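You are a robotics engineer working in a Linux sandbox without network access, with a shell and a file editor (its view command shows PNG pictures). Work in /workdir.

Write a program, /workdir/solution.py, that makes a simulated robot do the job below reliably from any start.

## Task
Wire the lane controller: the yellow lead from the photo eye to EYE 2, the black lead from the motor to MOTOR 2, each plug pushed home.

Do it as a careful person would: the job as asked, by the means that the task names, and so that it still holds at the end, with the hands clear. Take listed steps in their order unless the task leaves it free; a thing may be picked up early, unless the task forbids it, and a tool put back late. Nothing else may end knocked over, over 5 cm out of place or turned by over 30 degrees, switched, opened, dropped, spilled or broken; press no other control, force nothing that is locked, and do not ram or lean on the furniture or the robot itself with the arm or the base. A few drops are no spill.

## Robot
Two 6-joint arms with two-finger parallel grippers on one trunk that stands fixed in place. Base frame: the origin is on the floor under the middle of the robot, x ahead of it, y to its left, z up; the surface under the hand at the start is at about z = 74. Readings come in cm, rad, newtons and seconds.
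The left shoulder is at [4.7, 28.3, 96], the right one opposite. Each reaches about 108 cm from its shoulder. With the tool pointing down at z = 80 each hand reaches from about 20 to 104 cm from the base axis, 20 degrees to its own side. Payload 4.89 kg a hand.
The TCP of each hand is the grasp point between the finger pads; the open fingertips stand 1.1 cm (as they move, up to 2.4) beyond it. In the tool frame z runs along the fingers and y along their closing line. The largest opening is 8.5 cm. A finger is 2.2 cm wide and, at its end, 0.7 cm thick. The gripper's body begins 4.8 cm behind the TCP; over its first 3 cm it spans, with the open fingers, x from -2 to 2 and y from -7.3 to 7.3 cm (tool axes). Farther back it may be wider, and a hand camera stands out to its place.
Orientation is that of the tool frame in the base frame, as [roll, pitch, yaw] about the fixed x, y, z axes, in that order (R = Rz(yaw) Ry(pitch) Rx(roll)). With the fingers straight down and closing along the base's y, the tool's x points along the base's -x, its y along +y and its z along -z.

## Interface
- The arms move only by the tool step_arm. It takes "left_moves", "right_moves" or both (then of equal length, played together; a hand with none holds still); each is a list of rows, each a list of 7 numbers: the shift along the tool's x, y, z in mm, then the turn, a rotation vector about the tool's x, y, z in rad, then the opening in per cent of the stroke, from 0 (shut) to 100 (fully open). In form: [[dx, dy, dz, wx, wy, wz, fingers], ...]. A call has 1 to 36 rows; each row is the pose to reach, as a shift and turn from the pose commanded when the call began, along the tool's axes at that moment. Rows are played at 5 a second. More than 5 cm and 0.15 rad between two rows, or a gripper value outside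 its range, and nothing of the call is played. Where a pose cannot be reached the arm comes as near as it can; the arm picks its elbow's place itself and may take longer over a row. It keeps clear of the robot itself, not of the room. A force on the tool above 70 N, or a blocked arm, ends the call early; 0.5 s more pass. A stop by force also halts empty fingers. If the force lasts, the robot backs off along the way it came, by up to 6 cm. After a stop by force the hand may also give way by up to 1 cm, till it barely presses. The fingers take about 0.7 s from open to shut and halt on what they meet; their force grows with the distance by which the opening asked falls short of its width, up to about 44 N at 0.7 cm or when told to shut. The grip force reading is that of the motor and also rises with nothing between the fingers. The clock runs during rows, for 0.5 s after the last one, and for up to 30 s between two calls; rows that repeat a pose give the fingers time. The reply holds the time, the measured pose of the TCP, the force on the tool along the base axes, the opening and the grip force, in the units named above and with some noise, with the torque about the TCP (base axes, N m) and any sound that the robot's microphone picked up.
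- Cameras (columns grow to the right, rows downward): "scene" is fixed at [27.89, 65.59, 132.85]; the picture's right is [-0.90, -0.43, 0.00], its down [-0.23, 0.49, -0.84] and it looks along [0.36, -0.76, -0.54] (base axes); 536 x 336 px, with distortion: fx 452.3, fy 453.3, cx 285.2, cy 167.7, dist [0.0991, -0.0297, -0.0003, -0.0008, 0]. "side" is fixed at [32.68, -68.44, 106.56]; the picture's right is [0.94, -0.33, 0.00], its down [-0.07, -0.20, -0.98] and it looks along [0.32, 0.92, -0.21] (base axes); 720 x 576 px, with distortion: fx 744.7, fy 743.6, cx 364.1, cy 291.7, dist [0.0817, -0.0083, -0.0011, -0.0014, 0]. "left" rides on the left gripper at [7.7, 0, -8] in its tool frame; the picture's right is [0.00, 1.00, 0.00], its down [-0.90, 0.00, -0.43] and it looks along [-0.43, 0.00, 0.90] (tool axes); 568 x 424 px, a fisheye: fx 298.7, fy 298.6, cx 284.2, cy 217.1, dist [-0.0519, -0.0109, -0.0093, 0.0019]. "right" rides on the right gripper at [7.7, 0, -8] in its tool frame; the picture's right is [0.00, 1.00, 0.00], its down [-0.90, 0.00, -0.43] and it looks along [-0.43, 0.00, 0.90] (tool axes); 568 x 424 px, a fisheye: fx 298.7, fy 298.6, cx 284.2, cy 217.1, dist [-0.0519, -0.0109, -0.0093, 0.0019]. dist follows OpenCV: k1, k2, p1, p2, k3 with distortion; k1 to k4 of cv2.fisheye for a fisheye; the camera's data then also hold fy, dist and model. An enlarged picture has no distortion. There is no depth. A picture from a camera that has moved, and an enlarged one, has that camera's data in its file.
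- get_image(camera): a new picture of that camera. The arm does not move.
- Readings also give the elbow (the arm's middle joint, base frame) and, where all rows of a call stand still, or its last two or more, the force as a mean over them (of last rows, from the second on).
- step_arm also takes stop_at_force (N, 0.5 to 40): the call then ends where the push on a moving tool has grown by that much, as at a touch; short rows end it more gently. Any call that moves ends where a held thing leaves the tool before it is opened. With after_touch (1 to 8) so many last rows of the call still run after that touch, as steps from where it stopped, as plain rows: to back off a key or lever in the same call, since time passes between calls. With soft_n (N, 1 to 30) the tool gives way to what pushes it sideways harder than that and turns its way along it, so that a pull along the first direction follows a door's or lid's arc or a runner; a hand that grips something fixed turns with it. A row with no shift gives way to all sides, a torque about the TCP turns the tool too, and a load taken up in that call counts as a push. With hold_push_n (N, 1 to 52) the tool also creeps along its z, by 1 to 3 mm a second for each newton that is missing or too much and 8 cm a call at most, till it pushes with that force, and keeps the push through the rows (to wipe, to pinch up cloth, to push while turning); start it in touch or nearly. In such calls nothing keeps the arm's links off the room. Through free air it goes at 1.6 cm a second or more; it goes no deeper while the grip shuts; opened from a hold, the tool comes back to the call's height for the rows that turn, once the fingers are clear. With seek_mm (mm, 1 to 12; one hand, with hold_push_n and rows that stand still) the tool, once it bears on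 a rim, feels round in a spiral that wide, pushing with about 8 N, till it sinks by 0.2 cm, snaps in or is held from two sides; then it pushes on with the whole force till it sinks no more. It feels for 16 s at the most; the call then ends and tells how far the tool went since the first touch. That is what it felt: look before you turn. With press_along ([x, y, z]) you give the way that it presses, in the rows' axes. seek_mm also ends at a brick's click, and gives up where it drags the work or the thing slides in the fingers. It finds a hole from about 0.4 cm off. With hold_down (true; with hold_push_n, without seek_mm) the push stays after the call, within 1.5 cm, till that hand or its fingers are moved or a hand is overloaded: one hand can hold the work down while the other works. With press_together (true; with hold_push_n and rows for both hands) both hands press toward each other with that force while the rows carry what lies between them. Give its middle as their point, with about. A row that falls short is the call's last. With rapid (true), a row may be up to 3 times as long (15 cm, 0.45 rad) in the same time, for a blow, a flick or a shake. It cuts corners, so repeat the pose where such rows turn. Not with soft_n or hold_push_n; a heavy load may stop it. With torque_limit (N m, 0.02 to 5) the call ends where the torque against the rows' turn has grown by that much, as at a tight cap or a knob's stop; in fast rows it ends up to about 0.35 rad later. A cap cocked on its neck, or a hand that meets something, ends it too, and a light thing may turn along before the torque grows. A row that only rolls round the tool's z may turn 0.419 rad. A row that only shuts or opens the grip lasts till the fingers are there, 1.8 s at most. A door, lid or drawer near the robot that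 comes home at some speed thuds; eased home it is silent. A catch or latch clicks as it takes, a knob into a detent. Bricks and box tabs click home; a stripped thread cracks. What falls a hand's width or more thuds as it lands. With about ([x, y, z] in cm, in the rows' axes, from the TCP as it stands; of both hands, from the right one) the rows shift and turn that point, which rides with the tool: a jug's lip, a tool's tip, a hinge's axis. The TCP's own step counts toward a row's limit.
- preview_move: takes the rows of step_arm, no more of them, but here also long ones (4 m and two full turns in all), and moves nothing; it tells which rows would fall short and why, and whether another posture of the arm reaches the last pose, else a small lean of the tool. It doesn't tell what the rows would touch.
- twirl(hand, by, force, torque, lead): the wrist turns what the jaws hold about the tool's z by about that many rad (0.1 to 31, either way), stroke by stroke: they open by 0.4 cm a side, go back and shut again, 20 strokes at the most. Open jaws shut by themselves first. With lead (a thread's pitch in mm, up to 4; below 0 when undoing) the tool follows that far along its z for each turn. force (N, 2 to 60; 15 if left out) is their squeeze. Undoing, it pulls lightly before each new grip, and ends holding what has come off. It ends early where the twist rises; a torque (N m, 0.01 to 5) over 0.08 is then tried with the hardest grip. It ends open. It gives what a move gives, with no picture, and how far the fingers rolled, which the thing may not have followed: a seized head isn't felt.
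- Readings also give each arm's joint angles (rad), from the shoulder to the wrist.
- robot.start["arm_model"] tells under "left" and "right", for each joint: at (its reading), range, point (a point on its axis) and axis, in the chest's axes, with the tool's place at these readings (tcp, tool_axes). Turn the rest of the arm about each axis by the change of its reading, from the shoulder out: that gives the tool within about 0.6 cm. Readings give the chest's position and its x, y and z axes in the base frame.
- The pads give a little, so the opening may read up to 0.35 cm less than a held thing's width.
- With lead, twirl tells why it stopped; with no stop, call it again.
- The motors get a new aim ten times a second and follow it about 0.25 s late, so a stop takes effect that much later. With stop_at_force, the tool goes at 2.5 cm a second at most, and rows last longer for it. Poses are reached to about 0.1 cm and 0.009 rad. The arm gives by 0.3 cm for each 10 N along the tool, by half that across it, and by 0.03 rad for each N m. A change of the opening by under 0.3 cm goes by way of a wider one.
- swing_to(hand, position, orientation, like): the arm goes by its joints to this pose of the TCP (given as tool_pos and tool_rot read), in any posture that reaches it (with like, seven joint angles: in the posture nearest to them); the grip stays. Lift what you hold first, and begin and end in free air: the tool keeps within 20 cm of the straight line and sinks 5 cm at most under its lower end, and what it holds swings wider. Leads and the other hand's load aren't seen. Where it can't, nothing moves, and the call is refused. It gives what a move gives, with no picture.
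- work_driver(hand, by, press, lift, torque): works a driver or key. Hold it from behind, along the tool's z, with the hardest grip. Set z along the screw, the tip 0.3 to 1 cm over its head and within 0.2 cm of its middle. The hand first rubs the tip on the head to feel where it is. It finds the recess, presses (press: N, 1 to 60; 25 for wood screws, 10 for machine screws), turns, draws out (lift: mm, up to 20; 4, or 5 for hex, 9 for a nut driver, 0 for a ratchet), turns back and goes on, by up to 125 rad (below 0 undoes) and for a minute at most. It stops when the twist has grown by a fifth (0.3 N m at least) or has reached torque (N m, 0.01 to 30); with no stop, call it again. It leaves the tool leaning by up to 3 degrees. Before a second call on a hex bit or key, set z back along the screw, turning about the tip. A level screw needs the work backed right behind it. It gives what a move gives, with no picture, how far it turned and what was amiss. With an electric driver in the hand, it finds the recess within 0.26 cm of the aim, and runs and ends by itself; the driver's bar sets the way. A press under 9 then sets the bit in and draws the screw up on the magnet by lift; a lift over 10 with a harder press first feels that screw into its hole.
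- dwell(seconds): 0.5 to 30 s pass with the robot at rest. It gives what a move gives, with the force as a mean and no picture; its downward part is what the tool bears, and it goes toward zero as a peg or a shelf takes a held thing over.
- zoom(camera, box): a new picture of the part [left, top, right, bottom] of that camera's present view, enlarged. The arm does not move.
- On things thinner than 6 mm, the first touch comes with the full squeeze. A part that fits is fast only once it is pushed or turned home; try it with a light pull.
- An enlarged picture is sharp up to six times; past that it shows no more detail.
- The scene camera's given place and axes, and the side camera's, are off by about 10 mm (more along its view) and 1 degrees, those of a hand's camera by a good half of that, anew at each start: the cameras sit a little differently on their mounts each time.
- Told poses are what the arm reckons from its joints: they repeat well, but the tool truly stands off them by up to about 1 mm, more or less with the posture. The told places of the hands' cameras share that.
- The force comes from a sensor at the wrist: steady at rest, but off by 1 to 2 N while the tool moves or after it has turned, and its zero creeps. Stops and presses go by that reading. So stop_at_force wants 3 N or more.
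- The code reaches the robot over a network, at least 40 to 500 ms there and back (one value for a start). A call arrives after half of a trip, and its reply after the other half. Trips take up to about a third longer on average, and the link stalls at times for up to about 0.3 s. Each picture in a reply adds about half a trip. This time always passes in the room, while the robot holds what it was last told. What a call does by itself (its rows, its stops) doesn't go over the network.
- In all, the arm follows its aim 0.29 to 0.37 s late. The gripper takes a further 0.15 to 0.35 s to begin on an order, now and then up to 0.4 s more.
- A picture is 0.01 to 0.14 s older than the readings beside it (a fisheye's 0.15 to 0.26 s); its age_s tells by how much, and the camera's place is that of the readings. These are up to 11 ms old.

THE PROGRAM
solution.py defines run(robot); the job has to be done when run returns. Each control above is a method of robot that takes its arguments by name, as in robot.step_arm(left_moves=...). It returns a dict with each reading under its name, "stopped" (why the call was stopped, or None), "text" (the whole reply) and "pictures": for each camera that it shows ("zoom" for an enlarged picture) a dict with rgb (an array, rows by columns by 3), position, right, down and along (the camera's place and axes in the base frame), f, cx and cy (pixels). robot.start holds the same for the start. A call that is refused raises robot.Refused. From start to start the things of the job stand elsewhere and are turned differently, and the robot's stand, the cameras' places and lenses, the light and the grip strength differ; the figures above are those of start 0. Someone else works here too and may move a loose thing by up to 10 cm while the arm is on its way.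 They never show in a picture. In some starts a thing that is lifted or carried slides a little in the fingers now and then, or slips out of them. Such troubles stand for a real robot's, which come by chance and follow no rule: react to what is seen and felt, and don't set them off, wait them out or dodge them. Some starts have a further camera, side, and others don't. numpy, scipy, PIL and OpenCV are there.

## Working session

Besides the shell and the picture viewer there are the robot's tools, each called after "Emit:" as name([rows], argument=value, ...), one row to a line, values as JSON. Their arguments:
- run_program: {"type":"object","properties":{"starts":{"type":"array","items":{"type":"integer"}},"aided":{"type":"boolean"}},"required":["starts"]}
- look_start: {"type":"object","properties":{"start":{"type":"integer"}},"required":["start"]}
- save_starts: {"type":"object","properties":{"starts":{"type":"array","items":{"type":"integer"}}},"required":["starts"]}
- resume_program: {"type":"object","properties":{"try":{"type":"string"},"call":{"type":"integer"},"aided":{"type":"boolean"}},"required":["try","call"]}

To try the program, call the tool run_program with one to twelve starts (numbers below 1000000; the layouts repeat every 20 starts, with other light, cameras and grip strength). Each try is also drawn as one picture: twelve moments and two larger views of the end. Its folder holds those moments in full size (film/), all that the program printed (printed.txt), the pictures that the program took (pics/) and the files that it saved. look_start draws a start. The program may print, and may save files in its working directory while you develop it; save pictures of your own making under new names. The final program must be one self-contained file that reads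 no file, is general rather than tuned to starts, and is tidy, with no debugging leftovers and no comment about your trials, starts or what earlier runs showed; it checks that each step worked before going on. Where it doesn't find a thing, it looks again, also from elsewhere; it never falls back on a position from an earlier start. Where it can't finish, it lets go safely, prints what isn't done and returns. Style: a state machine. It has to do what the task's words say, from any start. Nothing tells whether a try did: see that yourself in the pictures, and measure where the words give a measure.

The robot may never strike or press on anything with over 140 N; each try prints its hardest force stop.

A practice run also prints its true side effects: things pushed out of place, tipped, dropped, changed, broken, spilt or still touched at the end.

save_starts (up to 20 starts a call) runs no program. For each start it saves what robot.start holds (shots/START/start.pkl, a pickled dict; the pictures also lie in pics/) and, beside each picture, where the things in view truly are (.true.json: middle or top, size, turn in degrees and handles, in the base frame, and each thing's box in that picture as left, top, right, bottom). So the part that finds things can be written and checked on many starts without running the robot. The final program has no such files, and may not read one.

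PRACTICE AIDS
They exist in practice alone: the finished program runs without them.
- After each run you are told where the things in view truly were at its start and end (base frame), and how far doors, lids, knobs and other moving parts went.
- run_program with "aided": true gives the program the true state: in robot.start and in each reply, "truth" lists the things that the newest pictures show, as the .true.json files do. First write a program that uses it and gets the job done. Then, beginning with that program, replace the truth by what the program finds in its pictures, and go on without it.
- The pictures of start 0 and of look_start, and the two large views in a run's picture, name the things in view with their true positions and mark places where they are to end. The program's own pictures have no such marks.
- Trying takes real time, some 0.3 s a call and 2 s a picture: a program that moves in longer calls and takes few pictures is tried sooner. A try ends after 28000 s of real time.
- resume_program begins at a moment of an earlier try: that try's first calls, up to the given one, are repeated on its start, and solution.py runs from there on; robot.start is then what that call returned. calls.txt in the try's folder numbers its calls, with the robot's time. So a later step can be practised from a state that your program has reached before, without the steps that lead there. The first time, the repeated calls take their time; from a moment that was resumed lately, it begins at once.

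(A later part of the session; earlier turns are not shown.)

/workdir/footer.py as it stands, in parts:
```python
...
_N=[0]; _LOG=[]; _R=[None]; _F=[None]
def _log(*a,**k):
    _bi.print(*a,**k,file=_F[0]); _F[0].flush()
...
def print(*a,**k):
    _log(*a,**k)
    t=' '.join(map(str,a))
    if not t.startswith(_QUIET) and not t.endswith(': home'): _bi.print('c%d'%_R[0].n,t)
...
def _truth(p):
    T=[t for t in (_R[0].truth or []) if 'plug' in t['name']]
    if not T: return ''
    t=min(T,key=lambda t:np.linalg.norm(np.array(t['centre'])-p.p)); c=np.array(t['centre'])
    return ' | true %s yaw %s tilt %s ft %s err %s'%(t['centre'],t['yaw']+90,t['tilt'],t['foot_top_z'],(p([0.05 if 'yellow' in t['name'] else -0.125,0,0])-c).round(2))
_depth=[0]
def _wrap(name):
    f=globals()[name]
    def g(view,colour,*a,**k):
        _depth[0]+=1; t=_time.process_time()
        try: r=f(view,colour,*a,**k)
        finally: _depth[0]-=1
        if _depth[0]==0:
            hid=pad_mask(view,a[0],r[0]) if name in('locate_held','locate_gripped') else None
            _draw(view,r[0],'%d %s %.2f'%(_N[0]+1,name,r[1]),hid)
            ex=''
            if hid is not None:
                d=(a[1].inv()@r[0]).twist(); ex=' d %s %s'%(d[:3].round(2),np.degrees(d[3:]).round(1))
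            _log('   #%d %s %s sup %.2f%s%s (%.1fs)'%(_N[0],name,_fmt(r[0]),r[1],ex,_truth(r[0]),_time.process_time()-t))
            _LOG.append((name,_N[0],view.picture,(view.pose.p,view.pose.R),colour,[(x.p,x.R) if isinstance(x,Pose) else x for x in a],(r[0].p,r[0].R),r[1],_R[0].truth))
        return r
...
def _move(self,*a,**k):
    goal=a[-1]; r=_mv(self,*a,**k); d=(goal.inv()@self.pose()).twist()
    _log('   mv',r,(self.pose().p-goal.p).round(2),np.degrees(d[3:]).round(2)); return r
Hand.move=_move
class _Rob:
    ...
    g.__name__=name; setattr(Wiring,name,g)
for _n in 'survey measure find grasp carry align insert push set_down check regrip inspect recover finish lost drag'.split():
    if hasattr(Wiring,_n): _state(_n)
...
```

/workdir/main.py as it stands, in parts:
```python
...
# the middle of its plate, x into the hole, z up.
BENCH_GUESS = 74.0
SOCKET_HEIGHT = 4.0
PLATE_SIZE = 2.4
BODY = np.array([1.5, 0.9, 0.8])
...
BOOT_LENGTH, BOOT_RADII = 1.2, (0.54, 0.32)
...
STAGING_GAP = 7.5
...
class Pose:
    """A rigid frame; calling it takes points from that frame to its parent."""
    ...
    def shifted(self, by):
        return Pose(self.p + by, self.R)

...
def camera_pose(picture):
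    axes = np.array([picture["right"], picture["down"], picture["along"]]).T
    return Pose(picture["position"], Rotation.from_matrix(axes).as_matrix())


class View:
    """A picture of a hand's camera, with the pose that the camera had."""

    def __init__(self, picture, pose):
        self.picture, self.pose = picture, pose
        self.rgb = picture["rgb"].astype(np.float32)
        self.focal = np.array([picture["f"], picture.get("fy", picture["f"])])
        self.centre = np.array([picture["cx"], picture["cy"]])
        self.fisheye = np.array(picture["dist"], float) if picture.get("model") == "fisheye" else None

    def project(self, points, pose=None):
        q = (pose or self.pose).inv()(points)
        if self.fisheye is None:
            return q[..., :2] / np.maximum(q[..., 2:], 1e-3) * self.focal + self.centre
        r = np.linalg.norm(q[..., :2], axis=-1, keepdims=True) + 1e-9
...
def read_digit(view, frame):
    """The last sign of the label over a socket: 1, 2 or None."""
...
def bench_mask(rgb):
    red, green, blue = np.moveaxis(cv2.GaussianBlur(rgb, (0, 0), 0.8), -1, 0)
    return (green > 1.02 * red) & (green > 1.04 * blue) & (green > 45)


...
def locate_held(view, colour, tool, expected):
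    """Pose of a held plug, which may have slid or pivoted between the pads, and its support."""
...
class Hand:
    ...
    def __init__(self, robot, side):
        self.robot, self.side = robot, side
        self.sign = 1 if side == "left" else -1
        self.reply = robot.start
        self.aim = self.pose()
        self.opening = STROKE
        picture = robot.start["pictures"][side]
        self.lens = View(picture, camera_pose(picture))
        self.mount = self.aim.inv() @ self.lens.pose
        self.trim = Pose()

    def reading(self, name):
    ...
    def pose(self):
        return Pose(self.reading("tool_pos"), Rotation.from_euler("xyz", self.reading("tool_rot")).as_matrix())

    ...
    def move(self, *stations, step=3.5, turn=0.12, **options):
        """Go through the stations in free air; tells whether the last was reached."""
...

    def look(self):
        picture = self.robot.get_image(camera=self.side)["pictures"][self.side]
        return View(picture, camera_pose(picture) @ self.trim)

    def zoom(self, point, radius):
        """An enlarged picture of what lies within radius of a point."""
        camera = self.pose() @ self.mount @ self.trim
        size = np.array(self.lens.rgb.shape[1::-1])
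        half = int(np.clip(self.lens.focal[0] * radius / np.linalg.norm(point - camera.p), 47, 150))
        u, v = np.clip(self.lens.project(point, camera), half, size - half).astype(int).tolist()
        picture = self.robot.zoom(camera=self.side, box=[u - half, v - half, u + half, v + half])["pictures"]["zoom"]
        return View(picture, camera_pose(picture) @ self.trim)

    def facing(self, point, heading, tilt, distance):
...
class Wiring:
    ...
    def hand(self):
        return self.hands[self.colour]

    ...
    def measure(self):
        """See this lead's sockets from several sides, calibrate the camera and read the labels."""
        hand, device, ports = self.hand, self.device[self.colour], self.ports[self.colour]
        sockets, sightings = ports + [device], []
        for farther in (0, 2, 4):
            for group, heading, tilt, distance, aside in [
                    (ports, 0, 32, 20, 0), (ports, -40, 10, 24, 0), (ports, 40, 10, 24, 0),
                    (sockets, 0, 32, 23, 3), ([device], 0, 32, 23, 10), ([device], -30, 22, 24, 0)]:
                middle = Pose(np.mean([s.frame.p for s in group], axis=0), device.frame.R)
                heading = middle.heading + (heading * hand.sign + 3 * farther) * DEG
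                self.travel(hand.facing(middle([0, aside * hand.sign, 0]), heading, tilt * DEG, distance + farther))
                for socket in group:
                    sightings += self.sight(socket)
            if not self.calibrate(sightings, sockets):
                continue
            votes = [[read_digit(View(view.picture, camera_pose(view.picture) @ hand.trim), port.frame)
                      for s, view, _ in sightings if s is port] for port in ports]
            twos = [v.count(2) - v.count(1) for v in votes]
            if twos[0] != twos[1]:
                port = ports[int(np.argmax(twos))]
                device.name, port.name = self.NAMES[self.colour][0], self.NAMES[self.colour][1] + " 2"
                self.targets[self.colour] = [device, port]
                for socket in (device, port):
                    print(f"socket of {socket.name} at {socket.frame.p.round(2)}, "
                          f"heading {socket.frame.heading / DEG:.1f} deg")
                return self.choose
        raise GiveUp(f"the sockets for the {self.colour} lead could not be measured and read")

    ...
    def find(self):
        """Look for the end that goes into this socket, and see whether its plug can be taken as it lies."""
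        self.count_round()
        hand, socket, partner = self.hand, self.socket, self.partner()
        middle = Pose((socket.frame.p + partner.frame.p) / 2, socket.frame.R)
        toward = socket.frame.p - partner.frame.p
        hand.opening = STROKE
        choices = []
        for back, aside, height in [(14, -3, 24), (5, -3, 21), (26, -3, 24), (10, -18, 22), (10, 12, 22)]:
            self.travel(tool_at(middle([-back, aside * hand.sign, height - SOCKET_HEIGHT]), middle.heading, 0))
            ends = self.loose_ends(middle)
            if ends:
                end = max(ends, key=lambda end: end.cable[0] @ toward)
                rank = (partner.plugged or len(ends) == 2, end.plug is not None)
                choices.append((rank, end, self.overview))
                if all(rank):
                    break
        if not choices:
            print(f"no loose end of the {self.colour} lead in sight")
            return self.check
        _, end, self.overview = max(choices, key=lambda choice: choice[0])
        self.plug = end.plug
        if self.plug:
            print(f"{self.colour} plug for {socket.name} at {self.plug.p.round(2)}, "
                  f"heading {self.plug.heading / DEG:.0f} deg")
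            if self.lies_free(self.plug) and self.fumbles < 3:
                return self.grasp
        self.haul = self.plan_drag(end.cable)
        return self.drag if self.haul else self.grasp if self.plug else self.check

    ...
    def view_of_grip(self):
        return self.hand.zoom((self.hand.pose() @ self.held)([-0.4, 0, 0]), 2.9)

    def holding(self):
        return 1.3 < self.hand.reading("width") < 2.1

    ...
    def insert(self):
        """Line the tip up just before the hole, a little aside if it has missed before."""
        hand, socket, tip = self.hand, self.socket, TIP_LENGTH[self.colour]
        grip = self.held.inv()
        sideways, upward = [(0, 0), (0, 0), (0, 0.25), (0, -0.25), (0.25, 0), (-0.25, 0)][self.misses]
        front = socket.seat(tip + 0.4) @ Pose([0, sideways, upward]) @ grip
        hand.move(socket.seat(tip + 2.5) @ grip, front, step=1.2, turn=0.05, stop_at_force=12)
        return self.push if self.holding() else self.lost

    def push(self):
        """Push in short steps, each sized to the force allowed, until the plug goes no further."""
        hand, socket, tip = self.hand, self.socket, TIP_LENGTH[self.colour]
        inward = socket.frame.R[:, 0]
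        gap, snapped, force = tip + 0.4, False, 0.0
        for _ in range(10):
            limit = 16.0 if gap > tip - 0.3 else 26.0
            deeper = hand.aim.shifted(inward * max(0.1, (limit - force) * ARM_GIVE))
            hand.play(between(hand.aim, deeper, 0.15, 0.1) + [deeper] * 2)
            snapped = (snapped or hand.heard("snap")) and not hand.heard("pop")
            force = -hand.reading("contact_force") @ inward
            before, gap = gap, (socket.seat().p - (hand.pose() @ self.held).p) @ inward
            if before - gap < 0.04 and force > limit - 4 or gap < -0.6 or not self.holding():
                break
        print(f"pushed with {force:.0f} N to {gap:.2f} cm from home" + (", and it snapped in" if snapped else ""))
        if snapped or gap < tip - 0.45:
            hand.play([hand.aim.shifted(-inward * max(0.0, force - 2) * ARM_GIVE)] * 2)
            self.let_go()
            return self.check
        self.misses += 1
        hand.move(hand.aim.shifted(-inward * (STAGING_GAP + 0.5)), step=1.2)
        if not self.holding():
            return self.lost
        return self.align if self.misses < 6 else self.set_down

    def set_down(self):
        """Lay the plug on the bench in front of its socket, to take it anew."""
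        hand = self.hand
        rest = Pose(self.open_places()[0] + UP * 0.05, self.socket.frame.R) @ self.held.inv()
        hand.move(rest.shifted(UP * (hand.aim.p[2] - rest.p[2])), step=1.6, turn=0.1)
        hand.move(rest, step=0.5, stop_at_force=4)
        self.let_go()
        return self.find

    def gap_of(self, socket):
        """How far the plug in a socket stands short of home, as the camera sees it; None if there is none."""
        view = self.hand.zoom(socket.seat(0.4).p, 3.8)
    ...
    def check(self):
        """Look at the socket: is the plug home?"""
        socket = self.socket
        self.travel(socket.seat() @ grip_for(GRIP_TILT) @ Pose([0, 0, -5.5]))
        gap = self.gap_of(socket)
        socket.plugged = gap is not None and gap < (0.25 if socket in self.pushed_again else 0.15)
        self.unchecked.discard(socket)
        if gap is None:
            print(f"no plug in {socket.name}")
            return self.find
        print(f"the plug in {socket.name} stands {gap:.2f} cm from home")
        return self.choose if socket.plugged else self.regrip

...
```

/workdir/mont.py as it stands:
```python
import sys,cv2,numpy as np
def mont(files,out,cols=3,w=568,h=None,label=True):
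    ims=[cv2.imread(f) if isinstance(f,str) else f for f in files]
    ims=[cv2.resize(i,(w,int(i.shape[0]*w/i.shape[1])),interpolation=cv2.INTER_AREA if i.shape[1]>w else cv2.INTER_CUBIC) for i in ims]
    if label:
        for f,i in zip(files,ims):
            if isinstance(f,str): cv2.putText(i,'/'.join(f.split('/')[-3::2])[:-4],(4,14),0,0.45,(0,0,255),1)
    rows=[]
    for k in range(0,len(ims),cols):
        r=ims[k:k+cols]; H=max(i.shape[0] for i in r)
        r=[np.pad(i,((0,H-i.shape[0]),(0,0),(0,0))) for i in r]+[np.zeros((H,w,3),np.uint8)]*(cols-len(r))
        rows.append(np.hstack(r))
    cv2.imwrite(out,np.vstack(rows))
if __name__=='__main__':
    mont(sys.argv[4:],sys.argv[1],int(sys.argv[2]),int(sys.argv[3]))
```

Emit:
save_starts(starts=[5000,5001,5002,5003,5004,5005,5006,5007,5008,5009,5010,5011,5012,5013,5014,5015,5016,5017,5018,5019])

```text
shots/5000: start.pkl, pics/000_scene.true.json, pics/000_right.true.json, pics/000_left.true.json, pics/000_side.true.json
shots/5001: start.pkl, pics/000_scene.true.json, pics/000_right.true.json, pics/000_left.true.json, pics/000_side.true.json
shots/5002: start.pkl, pics/000_scene.true.json, pics/000_right.true.json, pics/000_left.true.json, pics/000_side.true.json
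shots/5003: start.pkl, pics/000_scene.true.json, pics/000_right.true.json, pics/000_left.true.json, pics/000_side.true.json
shots/5004: start.pkl, pics/000_scene.true.json, pics/000_right.true.json, pics/000_left.true.json, pics/000_side.true.json
shots/5005: start.pkl, pics/000_scene.true.json, pics/000_right.true.json, pics/000_left.true.json, pics/000_side.true.json
shots/5006: start.pkl, pics/000_scene.true.json, pics/000_right.true.json, pics/000_left.true.json, pics/000_side.true.json
shots/5007: start.pkl, pics/000_scene.true.json, pics/000_right.true.json, pics/000_left.true.json, pics/000_side.true.json
shots/5008: start.pkl, pics/000_scene.true.json, pics/000_right.true.json, pics/000_left.true.json, pics/000_side.true.json
shots/5009: start.pkl, pics/000_scene.true.json, pics/000_right.true.json, pics/000_left.true.json, pics/000_side.true.json
shots/5010: start.pkl, pics/000_scene.true.json, pics/000_right.true.json, pics/000_left.true.json, pics/000_side.true.json
shots/5011: start.pkl, pics/000_scene.true.json, pics/000_right.true.json, pics/000_left.true.json, pics/000_side.true.json
shots/5012: start.pkl, pics/000_scene.true.json, pics/000_right.true.json, pics/000_left.true.json, pics/000_side.true.json
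shots/5013: start.pkl, pics/000_scene.true.json, pics/000_right.true.json, pics/000_left.true.json, pics/000_side.true.json
shots/5014: start.pkl, pics/000_scene.true.json, pics/000_right.true.json, pics/000_left.true.json, pics/000_side.true.json
shots/5015: start.pkl, pics/000_scene.true.json, pics/000_right.true.json, pics/000_left.true.json, pics/000_side.true.json
shots/5016: start.pkl, pics/000_scene.true.json, pics/000_right.true.json, pics/000_left.true.json, pics/000_side.true.json
shots/5017: start.pkl, pics/000_scene.true.json, pics/000_right.true.json, pics/000_left.true.json, pics/000_side.true.json
shots/5018: start.pkl, pics/000_scene.true.json, pics/000_right.true.json, pics/000_left.true.json, pics/000_side.true.json
shots/5019: start.pkl, pics/000_scene.true.json, pics/000_right.true.json, pics/000_left.true.json, pics/000_side.true.json
```

```bash
cd /workdir && python3 mont.py view/a.png 3 480 runs/016_start4010/pics/{064,068,071,089,169,058}_zoom.png
```

```text
(no output)
```

View /workdir/view/a.png

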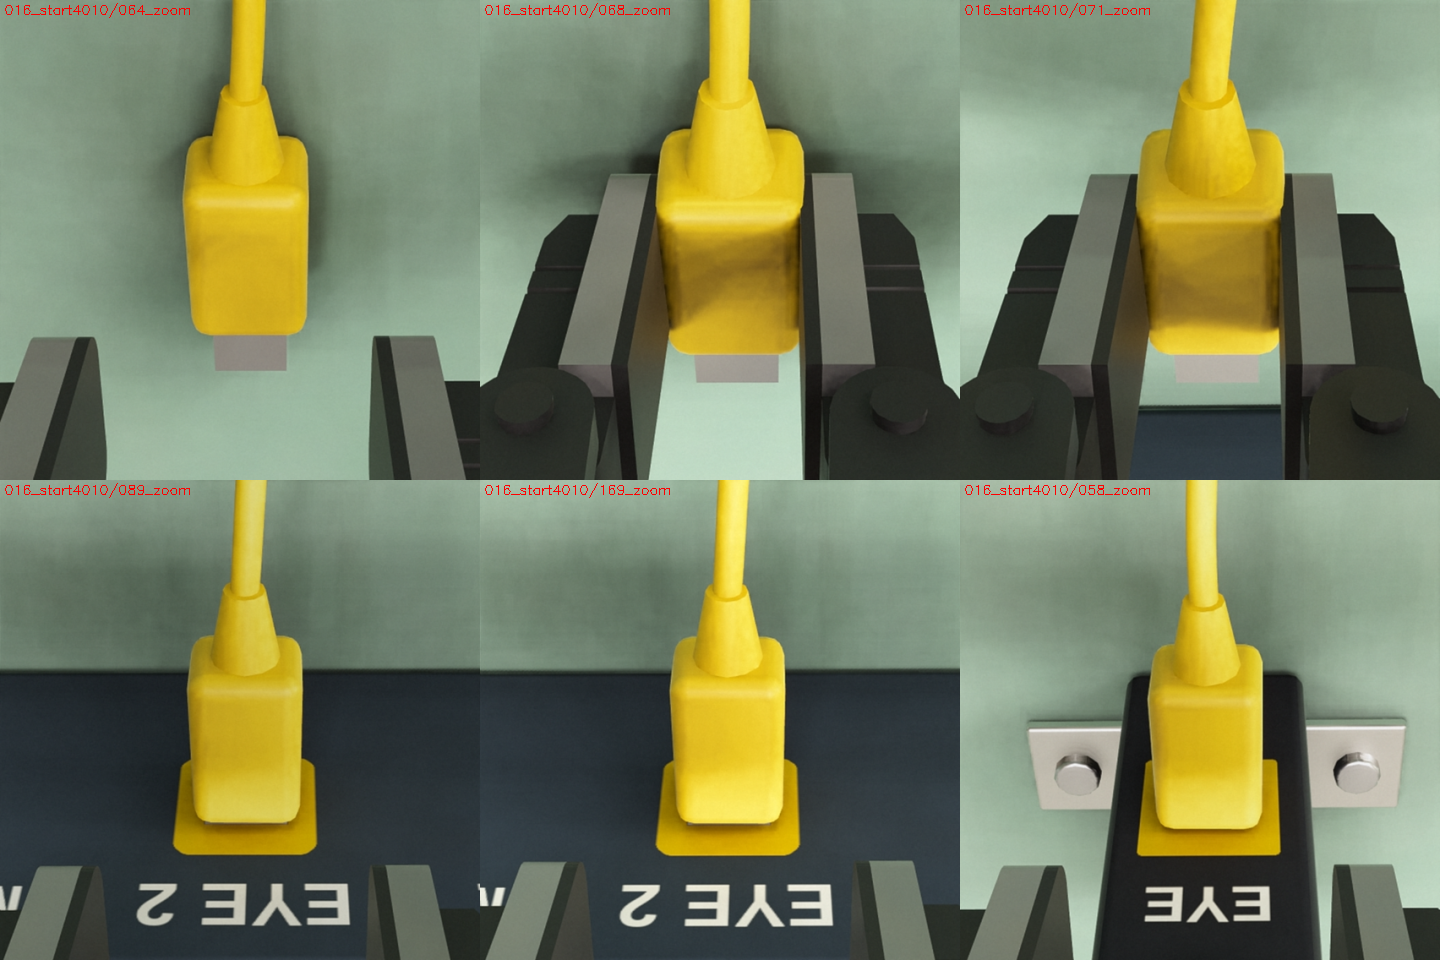

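```bash
cd /workdir && cat main.py footer.py > solution.py && sed -n 50,72p runs/016_start4010/calls.txt
```

```text
50 88.8 s zoom
51 92.1 s step_arm
52 94.8 s step_arm
53 95.3 s zoom
54 99.3 s step_arm
55 99.8 s zoom
56 104.6 s step_arm
57 107.0 s step_arm
58 109.0 s step_arm
59 111.4 s step_arm
60 113.5 s step_arm
61 115.2 s step_arm
62 116.8 s step_arm
63 118.7 s step_arm
64 120.4 s step_arm
65 121.9 s step_arm
66 125.0 s step_arm
67 127.1 s step_arm
68 128.7 s step_arm
69 129.1 s zoom
70 133.1 s step_arm
71 137.0 s step_arm
72 137.5 s zoom
```

Emit:
run_program(starts=[4010], aided=true)

```text
start 4010: the program ran to its end; ended at 258 s after 135 calls; force stops 0; side effects: none; picture: runs/018_start4010/film.png
truly, at the start (base frame, cm): yellow lead middle [49.8, 14.4, 74.3]; yellow plug middle [57.6, 24.5, 74.8], turned -77.0 degrees; yellow plug middle [61.3, 8.9, 74.8], turned -77.0 degrees; black lead middle [55.4, -11.5, 74.3]; black plug middle [67.1, -18.0, 74.8], turned -77.0 degrees; black plug middle [63.1, -0.5, 74.8], turned -77.0 degrees
truly, at the end (base frame, cm): yellow lead middle [63.4, 18.7, 76.5]; yellow plug middle [72.5, 29.0, 78.0], turned -90.0 degrees; yellow plug middle [72.5, 8.5, 78.0], turned -90.0 degrees; black lead middle [62.5, -11.9, 76.0]; black plug middle [72.4, -20.0, 78.0], turned -90.0 degrees; black plug middle [72.4, -3.8, 78.0], turned -90.0 degrees
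```

```bash
cd /workdir && ls runs/016_start4010 runs/016_start4010/film | tr '\n' ' '; echo; cmp main.py main_v5.py && echo main==v5; grep -A12 "\[push\]" runs/018_start4010/log.txt | sed -n 12,28p | cut -c1-170; grep "locate_held\|locate_gripped" runs/018_start4010/log.txt | cut -c1-250; cat runs/016_start4010/pics/071_zoom.json | tr -d '\n ' | cut -c1-500
```

```text
runs/016_start4010: calls.txt film film.png pics printed.txt solution.py  runs/016_start4010/film: 00_0s.png 01_18s.png 02_35s.png 03_55s.png 04_74s.png 05_92s.png 06_111s.png 07_133s.png 08_159s.png 09_188s.png 10_226s.png 11_263s.png 
main==v5
   mv True [-0.03  0.03  0.01] [ 0.02 -0.   -0.12]
   #9 locate_plug [61.62  9.5  74.84] rpy [  0.1  -0.2 -32. ] sup 0.96 | true [61.7, 9.5, 74.8] yaw -32.0 tilt 90 ft [74.0, 75.6] err [-0.04 -0.02  0.04] (0.1s)
--
[push] call 56 t 104
   call 58 left [70.93, 8.52, 80.2] F [-4.2 -0.3  0. ] w 1.8 None []
   call 59 left [71.36, 8.52, 80.2] F [-8.8  0.   1.6] w 1.8 None []
   call 60 left [71.84, 8.49, 80.21] F [-10.7   0.1   1.3] w 1.8 None ['heard: snap']
   call 61 left [71.86, 8.48, 80.23] F [-24.4   2.3   3.4] w 1.8 None []
pushed with 24 N to -0.06 cm from home, and it snapped in
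   call 62 left [71.84, 8.49, 80.19] F [-4.3 -1.1 -0.1] w 1.8 None []
   mv True [-0.07  0.03  0.02] [0.1  0.22 0.01]
[check] call 64 t 122
   mv True [-0.07  0.    0.05] [-0.09  0.22  0.  ]
   #14 fit_plug [72.41  8.52 78.08] rpy [-0.1  0.3  0.2] sup 0.72 | true [72.5, 8.5, 78.0] yaw 0.0 tilt 89 ft [77.2, 78.9] err [-0.04  0.02  0.08] (0.0s)
the plug in EYE 2 stands -0.01 cm from home
   mv True [-0.07  0.06  0.02] [ 0.21 -0.23  0.21]
--
   #6 locate_gripped [57.48 24.59 74.82] rpy [ 0.1 -0.1 13.2] sup 0.95 d [ 0.    0.08 -0.02] [-0.  -0.  -0.3] | true [57.6, 24.6, 74.8] yaw 13.0 tilt 90 ft [74.0, 75.6] err [-0.07 -0.    0.02] (0.2s)
   #7 locate_held [63.61 28.97 78.06] rpy [-0.3 -2.9  0.1] sup 0.96 d [ 0.   -0.04 -0.  ] [-0.1 -2.8  0.2] | true [63.7, 29.0, 78.0] yaw 0.0 tilt 92 ft [77.1, 79.0] err [-0.04 -0.03  0.06] (0.6s)
   #12 locate_gripped [61.65  9.51 74.84] rpy [  0.5  -0.3 -31.9] sup 0.96 d [-0.02 -0.01  0.02] [ 0.4 -0.2  0.1] | true [61.7, 9.5, 74.8] yaw -32.0 tilt 90 ft [74.0, 75.6] err [-0.01 -0.02  0.04] (0.2s)
   #13 locate_held [63.59  8.63 78.1 ] rpy [ 0.4 -0.2 -0.4] sup 0.97 d [ 0.02  0.04 -0.02] [ 0.2 -0.1 -0.2] | true [63.7, 8.6, 78.1] yaw 0.0 tilt 90 ft [77.3, 78.9] err [-0.06  0.03  0.  ] (0.3s)
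   #20 locate_gripped [ 67.36 -18.15  74.33] rpy [ 0.  -2.1 13.1] sup 0.85 d [ 0.06 -0.04  0.03] [-0.2 -0.5  0.1] | true [67.1, -18.1, 74.8] yaw 13.0 tilt 90 ft [74.0, 75.6] err [ 0.14 -0.08 -0.47] (0.2s)
   #21 locate_held [ 63.81 -20.11  77.89] rpy [0.1 1.6 0. ] sup 0.96 d [-0.15 -0.03  0.12] [0.2 1.5 0.1] | true [63.8, -20.0, 78.2] yaw 0.0 tilt 88 ft [77.3, 79.1] err [-0.11 -0.11 -0.3 ] (0.6s)
   #26 locate_gripped [63.35 -0.64 74.33] rpy [ 0.3 -2.1 16.8] sup 0.82 d [-0.   -0.06  0.01] [-0.1 -0.5 -0.1] | true [63.1, -0.6, 74.8] yaw 17.0 tilt 90 ft [74.0, 75.6] err [ 0.13 -0.07 -0.47] (0.2s)
   #27 locate_held [63.8  -3.94 77.87] rpy [0.  1.4 0.2] sup 0.95 d [-0.14 -0.01  0.1 ] [-0.   1.5  0.1] | true [63.7, -3.8, 78.2] yaw 0.0 tilt 88 ft [77.3, 79.1] err [-0.02 -0.14 -0.33] (0.7s)
{"position":[53.42,8.55,86.1],"right":[-0.0006,1.0,0.0071],"down":[0.7666,-0.0041,0.6421],"along":[0.6421,0.0058,-0.7665],"f":1226.2,"cx":344.7,"cy":71.9,"age_s":0.179}
```

```bash
cd /workdir && cat > solution.py <<'EOF'
def run(robot):
    s = robot.start
    print(s["left_tool_pos"], s["left_tool_rot"], "F", s["left_contact_force"], "T", s["left_torque"], s["left_width"], s["stopped"])
    print([l for l in s["text"].splitlines() if not l.startswith(("left", "right", "chest", "time"))])
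    for t in s.get("truth") or []:
        if t["name"] == "yellow plug":
            print(t["centre"], t["yaw"], t["tilt"])
EOF
```

```text
(no output)
```

Emit:
resume_program(try="016_start4010", call=59, aided=true)

```text
start 4010: the program ran to its end; ended at 112 s after 0 calls; force stops 0; side effects: wire yellow lead b is still touched; picture: runs/019_start4010/film.png
truly, at the start (base frame, cm): yellow lead middle [49.8, 14.4, 74.3]; yellow plug middle [57.6, 24.5, 74.8], turned -77.0 degrees; yellow plug middle [61.3, 8.9, 74.8], turned -77.0 degrees; black lead middle [55.4, -11.5, 74.3]; black plug middle [67.1, -18.0, 74.8], turned -77.0 degrees; black plug middle [63.1, -0.5, 74.8], turned -77.0 degrees
truly, at the end (base frame, cm): yellow lead middle [63.2, 18.9, 75.5]; yellow plug middle [72.5, 29.0, 78.0], turned -90.0 degrees; yellow plug middle [72.0, 8.5, 77.6], turned -90.0 degrees; black lead middle [55.4, -11.5, 74.3]; black plug middle [67.1, -18.0, 74.8], turned -77.0 degrees; black plug middle [63.1, -0.5, 74.8], turned -77.0 degrees
[71.29, 8.44, 79.97] [3.14, 0.236, -3.136] F [-13.9, 0.4, -1.0] T [-0.14, 0.34, -0.03] 1.8 None
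[]
[72.5, 29.0, 78.0] -90.0 91
[72.0, 8.5, 77.6] -90.0 99
```

Emit:
resume_program(try="016_start4010", call=61, aided=true)

```text
start 4010: the program ran to its end; ended at 115 s after 0 calls; force stops 0; side effects: wire yellow lead b is still touched; picture: runs/020_start4010/film.png
truly, at the start (base frame, cm): yellow lead middle [49.8, 14.4, 74.3]; yellow plug middle [57.6, 24.5, 74.8], turned -77.0 degrees; yellow plug middle [61.3, 8.9, 74.8], turned -77.0 degrees; black lead middle [55.4, -11.5, 74.3]; black plug middle [67.1, -18.0, 74.8], turned -77.0 degrees; black plug middle [63.1, -0.5, 74.8], turned -77.0 degrees
truly, at the end (base frame, cm): yellow lead middle [63.3, 18.8, 75.6]; yellow plug middle [72.5, 29.0, 78.0], turned -90.0 degrees; yellow plug middle [72.2, 8.5, 77.6], turned -90.0 degrees; black lead middle [55.4, -11.5, 74.3]; black plug middle [67.1, -18.0, 74.8], turned -77.0 degrees; black plug middle [63.1, -0.5, 74.8], turned -77.0 degrees
[71.53, 8.44, 80.02] [-3.141, 0.225, -3.138] F [-21.7, 0.3, 0.8] T [-0.15, 0.52, -0.03] 1.8 None
[]
[72.5, 29.0, 78.0] -90.0 91
[72.2, 8.5, 77.6] -90.0 99
```

Emit:
resume_program(try="016_start4010", call=63, aided=true)

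```text
start 4010: the program ran to its end; ended at 119 s after 0 calls; force stops 0; side effects: wire yellow lead b is still touched; picture: runs/021_start4010/film.png
truly, at the start (base frame, cm): yellow lead middle [49.8, 14.4, 74.3]; yellow plug middle [57.6, 24.5, 74.8], turned -77.0 degrees; yellow plug middle [61.3, 8.9, 74.8], turned -77.0 degrees; black lead middle [55.4, -11.5, 74.3]; black plug middle [67.1, -18.0, 74.8], turned -77.0 degrees; black plug middle [63.1, -0.5, 74.8], turned -77.0 degrees
truly, at the end (base frame, cm): yellow lead middle [63.5, 18.8, 75.6]; yellow plug middle [72.5, 29.0, 78.0], turned -90.0 degrees; yellow plug middle [72.5, 8.5, 77.7], turned -90.0 degrees; black lead middle [55.4, -11.5, 74.3]; black plug middle [67.1, -18.0, 74.8], turned -77.0 degrees; black plug middle [63.1, -0.5, 74.8], turned -77.0 degrees
[71.83, 8.45, 80.08] [3.14, 0.223, -3.138] F [-22.5, 1.4, 2.1] T [-0.09, 0.59, -0.05] 1.8 None
['heard: snap']
[72.5, 29.0, 78.0] -90.0 91
[72.5, 8.5, 77.7] -90.0 98
```

Emit:
resume_program(try="016_start4010", call=64, aided=true)

```text
start 4010: the program ran to its end; ended at 121 s after 0 calls; force stops 0; side effects: wire yellow lead b is still touched; picture: runs/022_start4010/film.png
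truly, at the start (base frame, cm): yellow lead middle [49.8, 14.4, 74.3]; yellow plug middle [57.6, 24.5, 74.8], turned -77.0 degrees; yellow plug middle [61.3, 8.9, 74.8], turned -77.0 degrees; black lead middle [55.4, -11.5, 74.3]; black plug middle [67.1, -18.0, 74.8], turned -77.0 degrees; black plug middle [63.1, -0.5, 74.8], turned -77.0 degrees
truly, at the end (base frame, cm): yellow lead middle [63.5, 18.8, 75.6]; yellow plug middle [72.5, 29.0, 78.0], turned -90.0 degrees; yellow plug middle [72.5, 8.5, 77.7], turned -90.0 degrees; black lead middle [55.4, -11.5, 74.3]; black plug middle [67.1, -18.0, 74.8], turned -77.0 degrees; black plug middle [63.1, -0.5, 74.8], turned -77.0 degrees
[71.85, 8.45, 80.09] [3.14, 0.22, -3.14] F [-25.0, 1.0, 2.8] T [-0.09, 0.68, -0.08] 1.8 None
[]
[72.5, 29.0, 78.0] -90.0 91
[72.5, 8.5, 77.7] -90.0 97
```

```bash
cd /workdir && cp main.py solution.py
```

```text
(no output)
```

```bash
cd /workdir && cmp main.py solution.py && echo "solution == main"; cat > probe.py <<'EOF'
def run(robot):
    s = robot.start
    print(s.get("left_tool_pos"), s.get("left_tool_rot"), "F", s.get("left_contact_force"), s.get("left_width"), s["stopped"])
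    for t in s.get("truth") or []:
        if t["name"] == "yellow plug":
            print(t["centre"], t["yaw"], t["tilt"])
EOF
cp probe.py solution.py
```

```text
solution == main
```

Emit:
resume_program(try="016_start4010", call=55, aided=true)

```text
start 4010: the program ran to its end; ended at 100 s after 0 calls; force stops 0; side effects: wire yellow lead b is still touched; picture: runs/023_start4010/film.png
truly, at the start (base frame, cm): yellow lead middle [49.8, 14.4, 74.3]; yellow plug middle [57.6, 24.5, 74.8], turned -77.0 degrees; yellow plug middle [61.3, 8.9, 74.8], turned -77.0 degrees; black lead middle [55.4, -11.5, 74.3]; black plug middle [67.1, -18.0, 74.8], turned -77.0 degrees; black plug middle [63.1, -0.5, 74.8], turned -77.0 degrees
truly, at the end (base frame, cm): yellow lead middle [59.5, 19.9, 76.5]; yellow plug middle [72.5, 29.0, 78.0], turned -90.0 degrees; yellow plug middle [63.6, 8.6, 78.1], turned -90.0 degrees; black lead middle [55.4, -11.5, 74.3]; black plug middle [67.1, -18.0, 74.8], turned -77.0 degrees; black plug middle [63.1, -0.5, 74.8], turned -77.0 degrees
[62.96, 8.56, 80.21] [3.133, 0.251, 3.14] F [-0.1, 0.1, -1.0] 1.8 None
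[72.5, 29.0, 78.0] -90.0 91
[63.6, 8.6, 78.1] -90.0 89
```

Emit:
resume_program(try="016_start4010", call=56, aided=true)

```text
start 4010: the program ran to its end; ended at 105 s after 0 calls; force stops 0; side effects: wire yellow lead b is still touched; picture: runs/024_start4010/film.png
truly, at the start (base frame, cm): yellow lead middle [49.8, 14.4, 74.3]; yellow plug middle [57.6, 24.5, 74.8], turned -77.0 degrees; yellow plug middle [61.3, 8.9, 74.8], turned -77.0 degrees; black lead middle [55.4, -11.5, 74.3]; black plug middle [67.1, -18.0, 74.8], turned -77.0 degrees; black plug middle [63.1, -0.5, 74.8], turned -77.0 degrees
truly, at the end (base frame, cm): yellow lead middle [62.7, 19.1, 75.6]; yellow plug middle [72.5, 29.0, 78.0], turned -90.0 degrees; yellow plug middle [70.9, 8.5, 77.8], turned -90.0 degrees; black lead middle [55.4, -11.5, 74.3]; black plug middle [67.1, -18.0, 74.8], turned -77.0 degrees; black plug middle [63.1, -0.5, 74.8], turned -77.0 degrees
[70.16, 8.48, 80.2] [3.133, 0.251, 3.14] F [-0.6, 0.3, -0.2] 1.8 None
[72.5, 29.0, 78.0] -90.0 91
[70.9, 8.5, 77.9] -90.0 102
```

```bash
cd /workdir && cp main.py solution.py
```

```text
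(no output)
```

```bash
cd /workdir && python3 - <<'EOF'
s=open('main.py').read()
def rep(a,b):
    global s
    assert s.count(a)==1,(s.count(a),a)
    s=s.replace(a,b)
rep('''    """A picture of a hand's camera, with the pose that the camera had."""

    def __init__(self, picture, pose):
        self.picture, self.pose = picture, pose
        self.rgb = picture["rgb"].astype(np.float32)
''','''    """A picture of a hand's camera, white-balanced, with the pose that the camera had."""

    def __init__(self, picture, pose, balance=1.0):
        self.picture, self.pose = picture, pose
        self.rgb = (picture["rgb"] * balance).astype(np.float32)
''')
rep('''class View:
''','''def white_balance(picture):
    """Gains that give the bench's mat, which fills the middle of this picture, its standard colour."""
    height, width = picture["rgb"].shape[:2]
    middle = picture["rgb"][height // 7:height * 4 // 7, width // 3:width * 2 // 3]
    return MAT_COLOUR / np.maximum(np.median(middle, axis=(0, 1)), 20)


class View:
''')
rep('''BENCH_GUESS = 74.0
''','''BENCH_GUESS = 74.0
MAT_COLOUR = np.array([139.0, 157.0, 129.0])
''')
rep('''        self.trim = Pose()
''','''        self.trim, self.balance = Pose(), white_balance(picture)
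''')
rep('''    def look(self):
        picture = self.robot.get_image(camera=self.side)["pictures"][self.side]
        return View(picture, camera_pose(picture) @ self.trim)
''','''    def view(self, picture):
        return View(picture, camera_pose(picture) @ self.trim, self.balance)

    def look(self):
        return self.view(self.robot.get_image(camera=self.side)["pictures"][self.side])
''')
rep('''        picture = self.robot.zoom(camera=self.side, box=[u - half, v - half, u + half, v + half])["pictures"]["zoom"]
        return View(picture, camera_pose(picture) @ self.trim)
''','''        reply = self.robot.zoom(camera=self.side, box=[u - half, v - half, u + half, v + half])
        return self.view(reply["pictures"]["zoom"])
''')
rep('''            votes = [[read_digit(View(view.picture, camera_pose(view.picture) @ hand.trim), port.frame)
                      for s, view, _ in sightings if s is port] for port in ports]
''','''            votes = [[read_digit(hand.view(view.picture), port.frame) for s, view, _ in sightings if s is port]
                     for port in ports]
''')
rep("gap < (0.25 if socket in self.pushed_again else 0.15)","gap < (0.25 if socket in self.pushed_again else 0.08)")
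open('main.py','w').write(s)
EOF
cat > cast2.py <<'EOF'
import glob,numpy as np,cv2,main as M
from PIL import Image
rows=[]
for f in sorted(glob.glob('runs/01[1-8]*/pics/000_[lr]*.png')+glob.glob('shots/*/pics/000_[lr]*.png')):
    im=np.array(Image.open(f).convert('RGB')); b=M.white_balance({'rgb':im}); w=(im*b).astype(np.float32)
    m=M.bench_mask(w); g=w[...,1]; reg=np.s_[60:242,189:378]
    noise=1.48*np.median(np.abs(g-cv2.GaussianBlur(g,(0,0),2))[reg][m[reg]])
    rows.append((b[0]/b[1],b[2]/b[1],1/b[1],m[reg].mean(),noise,f))
rows=list({tuple(np.round(r[:3],3)):r for r in rows}.values()); print(len(rows))
for k,n in enumerate(['r/g','b/g','bright','matshare','noise']):
    rows.sort(key=lambda r:r[k]); print(n,[(round(float(r[k]),2),r[5].split('/')[1][-9:]+r[5].split('_')[-1][0]) for r in rows[:3]+rows[-3:]])
EOF
python3 cast2.py
```

```text
140
r/g [(0.87, 'start4007r'), (0.9, '5016r'), (0.9, 'start4008r'), (1.07, '10r'), (1.07, 'start2015r'), (1.09, '15l')]
b/g [(0.9, 'start4010r'), (0.92, 'start4005l'), (0.92, 'start2015r'), (1.09, 'start4001l'), (1.09, '5016r'), (1.1, 'start4001r')]
bright [(0.77, 'start4000l'), (0.78, '1l'), (0.78, 'start4007l'), (1.31, 'start3011r'), (1.36, 'start1014r'), (1.42, 'start4010r')]
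matshare [(0.82, '5001r'), (0.84, '7r'), (0.85, '5007r'), (1.0, '18r'), (1.0, 'start4005r'), (1.0, 'start4002r')]
noise [(0.64, 'start3011r'), (0.68, 'start4005r'), (0.69, 'start4004r'), (2.76, '8r'), (2.9, 'start2015r'), (3.28, '5r')]
```

```bash
cd /workdir && python3 - <<'EOF'
s=open('main.py').read()
def rep(a,b):
    global s
    assert s.count(a)==1,(s.count(a),a)
    s=s.replace(a,b)
rep('''        return self.push if self.holding() else self.lost
''','''        if not self.holding():
            return self.lost
        if self.misses == 0 and self.has_slid():
            print("the plug slid in the fingers on its way to the hole")
            return self.back_off
        return self.push

    def has_slid(self):
        """Has the plug's rear end left the place in the fingers where it was last seen?"""
        view, tool = self.view_of_grip(), self.hand.pose()
        expected = tool @ self.held
        plug, _ = locate_held(view, self.colour, tool, expected)
        rear = [-BODY[0] - BOOT_LENGTH, 0, 0]
        return np.linalg.norm(plug(rear) - expected(rear)) > 30.3
''')
rep('''            return self.check
        self.misses += 1
        hand.move(hand.aim.shifted(-inward * (STAGING_GAP + 0.5)), step=1.2)
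''','''            return self.check
        return self.back_off

    def back_off(self):
        """Draw the plug back from the socket for another go."""
        hand = self.hand
        self.misses += 1
        hand.move(hand.aim.shifted(-self.socket.frame.R[:, 0] * STAGING_GAP), step=1.2)
''')
open('main.py','w').write(s)
f=open('footer.py').read()
f=f.replace("lost drag","lost drag back_off")
f=f.replace("_LOG.append((name,_N[0],view.picture,","_LOG.append((name,_N[0],dict(view.picture,rgb=view.rgb.astype(np.float16)),")
f=f.replace("    _log('   mv',r,","    if not r: _log('   mv',r,").replace(".round(2)); return r\nHand.move",".round(2))\n    return r\nHand.move")
open('footer.py','w').write(f)
EOF
grep -n -A5 "^_mv" footer.py; cat main.py footer.py > solution.py; python3 -c "import solution"
```

```text
59:_mv=Hand.move
60-def _move(self,*a,**k):
61-    goal=a[-1]; r=_mv(self,*a,**k); d=(goal.inv()@self.pose()).twist()
62-    if not r: _log('   mv',r,(self.pose().p-goal.p).round(2),np.degrees(d[3:]).round(2))
63-    return r
64-Hand.move=_move
```

Emit:
run_program(starts=[4007,5016,4010,4001,1014,15], aided=true)

```text
start 4007: the program ran to its end; ended at 257 s after 139 calls; force stops 0; side effects: none; picture: runs/025_start4007/film.png
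truly, at the start (base frame, cm): yellow lead middle [47.6, 0.0, 74.5]; yellow plug middle [57.3, 8.1, 74.8], turned -89.0 degrees; yellow plug middle [57.7, -7.9, 74.8], turned -89.0 degrees; black lead middle [52.2, -11.0, 74.3]; black plug middle [60.6, -21.4, 74.8], turned -99.0 degrees; black plug middle [63.4, -3.7, 74.8], turned -99.0 degrees
truly, at the end (base frame, cm): yellow lead middle [63.4, 8.7, 76.4]; yellow plug middle [72.5, 19.0, 78.0], turned -90.0 degrees; yellow plug middle [72.5, -1.5, 78.0], turned -90.0 degrees; black lead middle [62.5, -21.9, 76.0]; black plug middle [72.4, -30.0, 78.0], turned -90.0 degrees; black plug middle [72.4, -13.8, 78.0], turned -90.0 degrees

start 5016: the program ran to its end; ended at 278 s after 139 calls; force stops 0; side effects: none; picture: runs/025_start5016/film.png
truly, at the start (base frame, cm): yellow lead middle [59.8, 16.6, 74.3]; yellow plug middle [70.7, 23.2, 74.8], turned -97.0 degrees; yellow plug middle [68.7, 7.4, 74.8], turned -97.0 degrees; black lead middle [52.1, -10.2, 74.3]; black plug middle [61.6, -19.6, 74.8], turned -92.0 degrees; black plug middle [62.3, -1.6, 74.8], turned -92.0 degrees
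truly, at the end (base frame, cm): yellow lead middle [68.4, 13.7, 76.5]; yellow plug middle [77.5, 24.0, 78.0], turned -90.0 degrees; yellow plug middle [77.5, 3.5, 78.0], turned -90.0 degrees; black lead middle [67.5, -16.9, 76.0]; black plug middle [77.4, -25.0, 78.0], turned -90.0 degrees; black plug middle [77.4, -8.8, 78.0], turned -90.0 degrees

start 4010: the program ran to its end; ended at 262 s after 139 calls; force stops 0; side effects: none; picture: runs/025_start4010/film.png
truly, at the start (base frame, cm): yellow lead middle [49.8, 14.4, 74.3]; yellow plug middle [57.6, 24.5, 74.8], turned -77.0 degrees; yellow plug middle [61.3, 8.9, 74.8], turned -77.0 degrees; black lead middle [55.4, -11.5, 74.3]; black plug middle [67.1, -18.0, 74.8], turned -77.0 degrees; black plug middle [63.1, -0.5, 74.8], turned -77.0 degrees
truly, at the end (base frame, cm): yellow lead middle [63.4, 18.8, 76.6]; yellow plug middle [72.5, 29.0, 78.0], turned -90.0 degrees; yellow plug middle [72.5, 8.5, 78.0], turned -90.0 degrees; black lead middle [62.5, -11.9, 76.1]; black plug middle [72.4, -20.0, 78.0], turned -90.0 degrees; black plug middle [72.4, -3.8, 78.0], turned -90.0 degrees

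start 4001: the program ran to its end; ended at 238 s after 153 calls; force stops 0; side effects: none; picture: runs/025_start4001/film.png
truly, at the start (base frame, cm): yellow lead middle [56.3, 14.0, 74.3]; yellow plug middle [63.9, 24.3, 74.8], turned -75.0 degrees; yellow plug middle [68.0, 8.8, 74.8], turned -75.0 degrees; black lead middle [55.5, -10.3, 74.3]; black plug middle [68.5, -13.3, 74.8], turned -61.0 degrees; black plug middle [59.9, 2.4, 74.8], turned -61.0 degrees
truly, at the end (base frame, cm): yellow lead middle [63.4, 18.7, 76.5]; yellow plug middle [72.5, 29.0, 78.0], turned -90.0 degrees; yellow plug middle [72.5, 8.5, 78.0], turned -90.0 degrees; black lead middle [62.5, -11.9, 76.0]; black plug middle [72.4, -20.0, 78.0], turned -90.0 degrees; black plug middle [72.4, -3.8, 78.0], turned -90.0 degrees

start 1014: the program ran to its end; ended at 228 s after 149 calls; force stops 0; side effects: none; picture: runs/025_start1014/film.png
truly, at the start (base frame, cm): yellow lead middle [52.6, 10.2, 74.3]; yellow plug middle [57.9, 21.8, 74.8], turned -63.0 degrees; yellow plug middle [65.1, 7.5, 74.8], turned -63.0 degrees; black lead middle [57.2, -10.0, 74.3]; black plug middle [64.8, -21.0, 74.8], turned -103.0 degrees; black plug middle [68.9, -3.5, 74.8], turned -103.0 degrees
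truly, at the end (base frame, cm): yellow lead middle [63.4, 23.7, 76.3]; yellow plug middle [72.5, 34.0, 78.0], turned -90.0 degrees; yellow plug middle [72.5, 13.5, 78.0], turned -90.0 degrees; black lead middle [62.5, -6.9, 76.0]; black plug middle [72.4, -15.0, 78.0], turned -90.0 degrees; black plug middle [72.4, 1.2, 78.0], turned -90.0 degrees

start 15: the program ran to its end; ended at 218 s after 139 calls; force stops 0; side effects: none; picture: runs/025_start15/film.png
truly, at the start (base frame, cm): yellow lead middle [54.7, 16.9, 74.3]; yellow plug middle [67.0, 20.4, 74.8], turned -113.0 degrees; yellow plug middle [60.7, 5.7, 74.8], turned -113.0 degrees; black lead middle [51.9, -9.6, 74.3]; black plug middle [62.9, -17.3, 74.8], turned -83.0 degrees; black plug middle [60.7, 0.6, 74.8], turned -83.0 degrees
truly, at the end (base frame, cm): yellow lead middle [68.4, 13.7, 76.5]; yellow plug middle [77.5, 24.0, 78.0], turned -90.0 degrees; yellow plug middle [77.5, 3.5, 78.0], turned -90.0 degrees; black lead middle [67.5, -16.9, 76.0]; black plug middle [77.4, -25.0, 78.0], turned -90.0 degrees; black plug middle [77.4, -8.8, 78.0], turned -90.0 degrees
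```

```bash
cd /workdir && for d in runs/025*; do echo $d; grep -A1 "^\[insert\]" $d/log.txt | grep locate_held | sed 's/\[[^]]*\] rpy \[[^]]*\]//; s/| true.*err/err/' | cut -c1-130; grep "stands\|regrip" $d/log.txt | sed 's/.*stands //; s/ cm from home//' | tr '\n' ' '; echo; done; F=$(for d in runs/025_start4007 runs/025_start1014; do grep -A1 "^\[insert\]" $d/log.txt | grep -o "#[0-9]*" | tr -d '#' | while read n; do printf "$d/dbg_%03d.jpg " $n; done; done); python3 mont.py view/a.png 4 400 $F
```

```text
runs/025_start1014
   #8 locate_held  sup 0.89 d [0.02 0.02 0.05] [ 0.1 -0.2 -0.1] err [-0.05  0.02  0.04] (0.6s)
   #15 locate_held  sup 0.90 d [-0.04  0.01  0.03] [-0.  -0.1  0.1] err [-0.07 -0.04  0.04] (0.6s)
   #24 locate_held  sup 0.91 d [ 0.01  0.01 -0.01] [-0.1 -0.6 -0.2] err [ 0.01 -0.1  -0.3 ] (0.5s)
   #31 locate_held  sup 0.90 d [ 0.03  0.01 -0.02] [ 0.  -0.4  0.1] err [ 0.01 -0.13 -0.36] (0.5s)
-0.01 0.03 -0.06 -0.05 0.00 0.01 -0.00 
runs/025_start15
   #8 locate_held  sup 0.92 d [ 0.01 -0.    0.01] [-0.1  0.   0.1] err [ 0.   -0.1  -0.02] (0.6s)
   #15 locate_held  sup 0.93 d [-0.01 -0.01 -0.04] [-0.1  0.   0.1] err [-0.03 -0.14 -0.04] (0.5s)
   #24 locate_held  sup 0.94 d [ 0.02  0.03 -0.08] [ 0.  -0.3 -0.1] err [ 0.23 -0.16 -0.15] (0.6s)
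   #31 locate_held  sup 0.94 d [ 0.04 -0.01 -0.04] [-0.  -0.1 -0.2] err [ 0.13 -0.1  -0.09] (0.6s)
-0.01 -0.02 -0.07 -0.11 -0.11 -0.03 0.00 
runs/025_start4001
   #8 locate_held  sup 0.91 d [0.01 0.01 0.02] [ 0.1 -0.  -0.1] err [-0.14 -0.04 -0.08] (0.6s)
   #17 locate_held  sup 0.91 d [-0.03 -0.03 -0.01] [ 0.1 -0.   0. ] err [-0.06 -0.07 -0.08] (0.6s)
   #26 locate_held  sup 0.92 d [ 0.04  0.01 -0.05] [-0.1 -0.6 -0.1] err [ 0.03 -0.   -0.15] (0.5s)
   #33 locate_held  sup 0.91 d [ 0.05  0.06 -0.03] [-0.  -0.4 -0. ] err [ 0.06 -0.01 -0.22] (0.6s)
0.10 [regrip] call 48 t 68 0.12 0.03 -0.12 -0.07 0.03 0.08 0.02 
runs/025_start4007
   #8 locate_held  sup 0.92 d [0.02 0.01 0.01] [ 0.  -0.1  0.1] err [-0.13  0.11  0.01] (0.6s)
   #15 locate_held  sup 0.92 d [0.   0.   0.02] [ 0.1 -0.1  0. ] err [-0.15  0.04  0.07] (0.6s)
   #24 locate_held  sup 0.93 d [ 0.03 -0.01 -0.03] [-0.2 -0.4 -0.1] err [-0.    0.17 -0.07] (0.5s)
   #31 locate_held  sup 0.94 d [ 0.06 -0.02 -0.05] [ 0.  -0.4 -0.2] err [ 0.02  0.12 -0.13] (0.4s)
-0.02 -0.05 -0.14 -0.17 -0.14 -0.05 -0.05 
runs/025_start4010
   #8 locate_held  sup 0.95 d [ 0.02  0.05 -0.04] [ 0.   0.  -0.1] err [-0.2  -0.03  0.06] (0.6s)
   #15 locate_held  sup 0.96 d [-0.05 -0.01  0.02] [-0.  -0.1  0. ] err [-0.16  0.02  0.11] (0.6s)
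   #24 locate_held  sup 0.95 d [ 0.04 -0.01 -0.04] [-0.1 -0.6 -0.1] err [-0.04 -0.04 -0.23] (0.4s)
   #31 locate_held  sup 0.94 d [ 0.06  0.01 -0.03] [-0.2 -0.5 -0.1] err [-0.02 -0.05 -0.28] (0.5s)
-0.05 0.01 -0.07 -0.01 -0.07 -0.03 0.03 
runs/025_start5016
   #8 locate_held  sup 0.93 d [0.01 0.02 0.01] [ 0.3  0.1 -0. ] err [ 0.16 -0.22  0.12] (0.5s)
   #15 locate_held  sup 0.88 d [-0.04 -0.04  0.01] [0.2 0.1 0. ] err [ 0.03 -0.19  0.17] (0.6s)
   #24 locate_held  sup 0.93 d [ 0.08 -0.04 -0.05] [-0.1 -0.5  0.1] err [ 0.17 -0.14 -0.21] (0.6s)
   #31 locate_held  sup 0.94 d [-0.    0.01 -0.07] [ 0.1 -0.4 -0.1] err [ 0.2  -0.11 -0.19] (0.6s)
-0.02 -0.01 -0.09 -0.10 -0.09 -0.01 -0.04 
```

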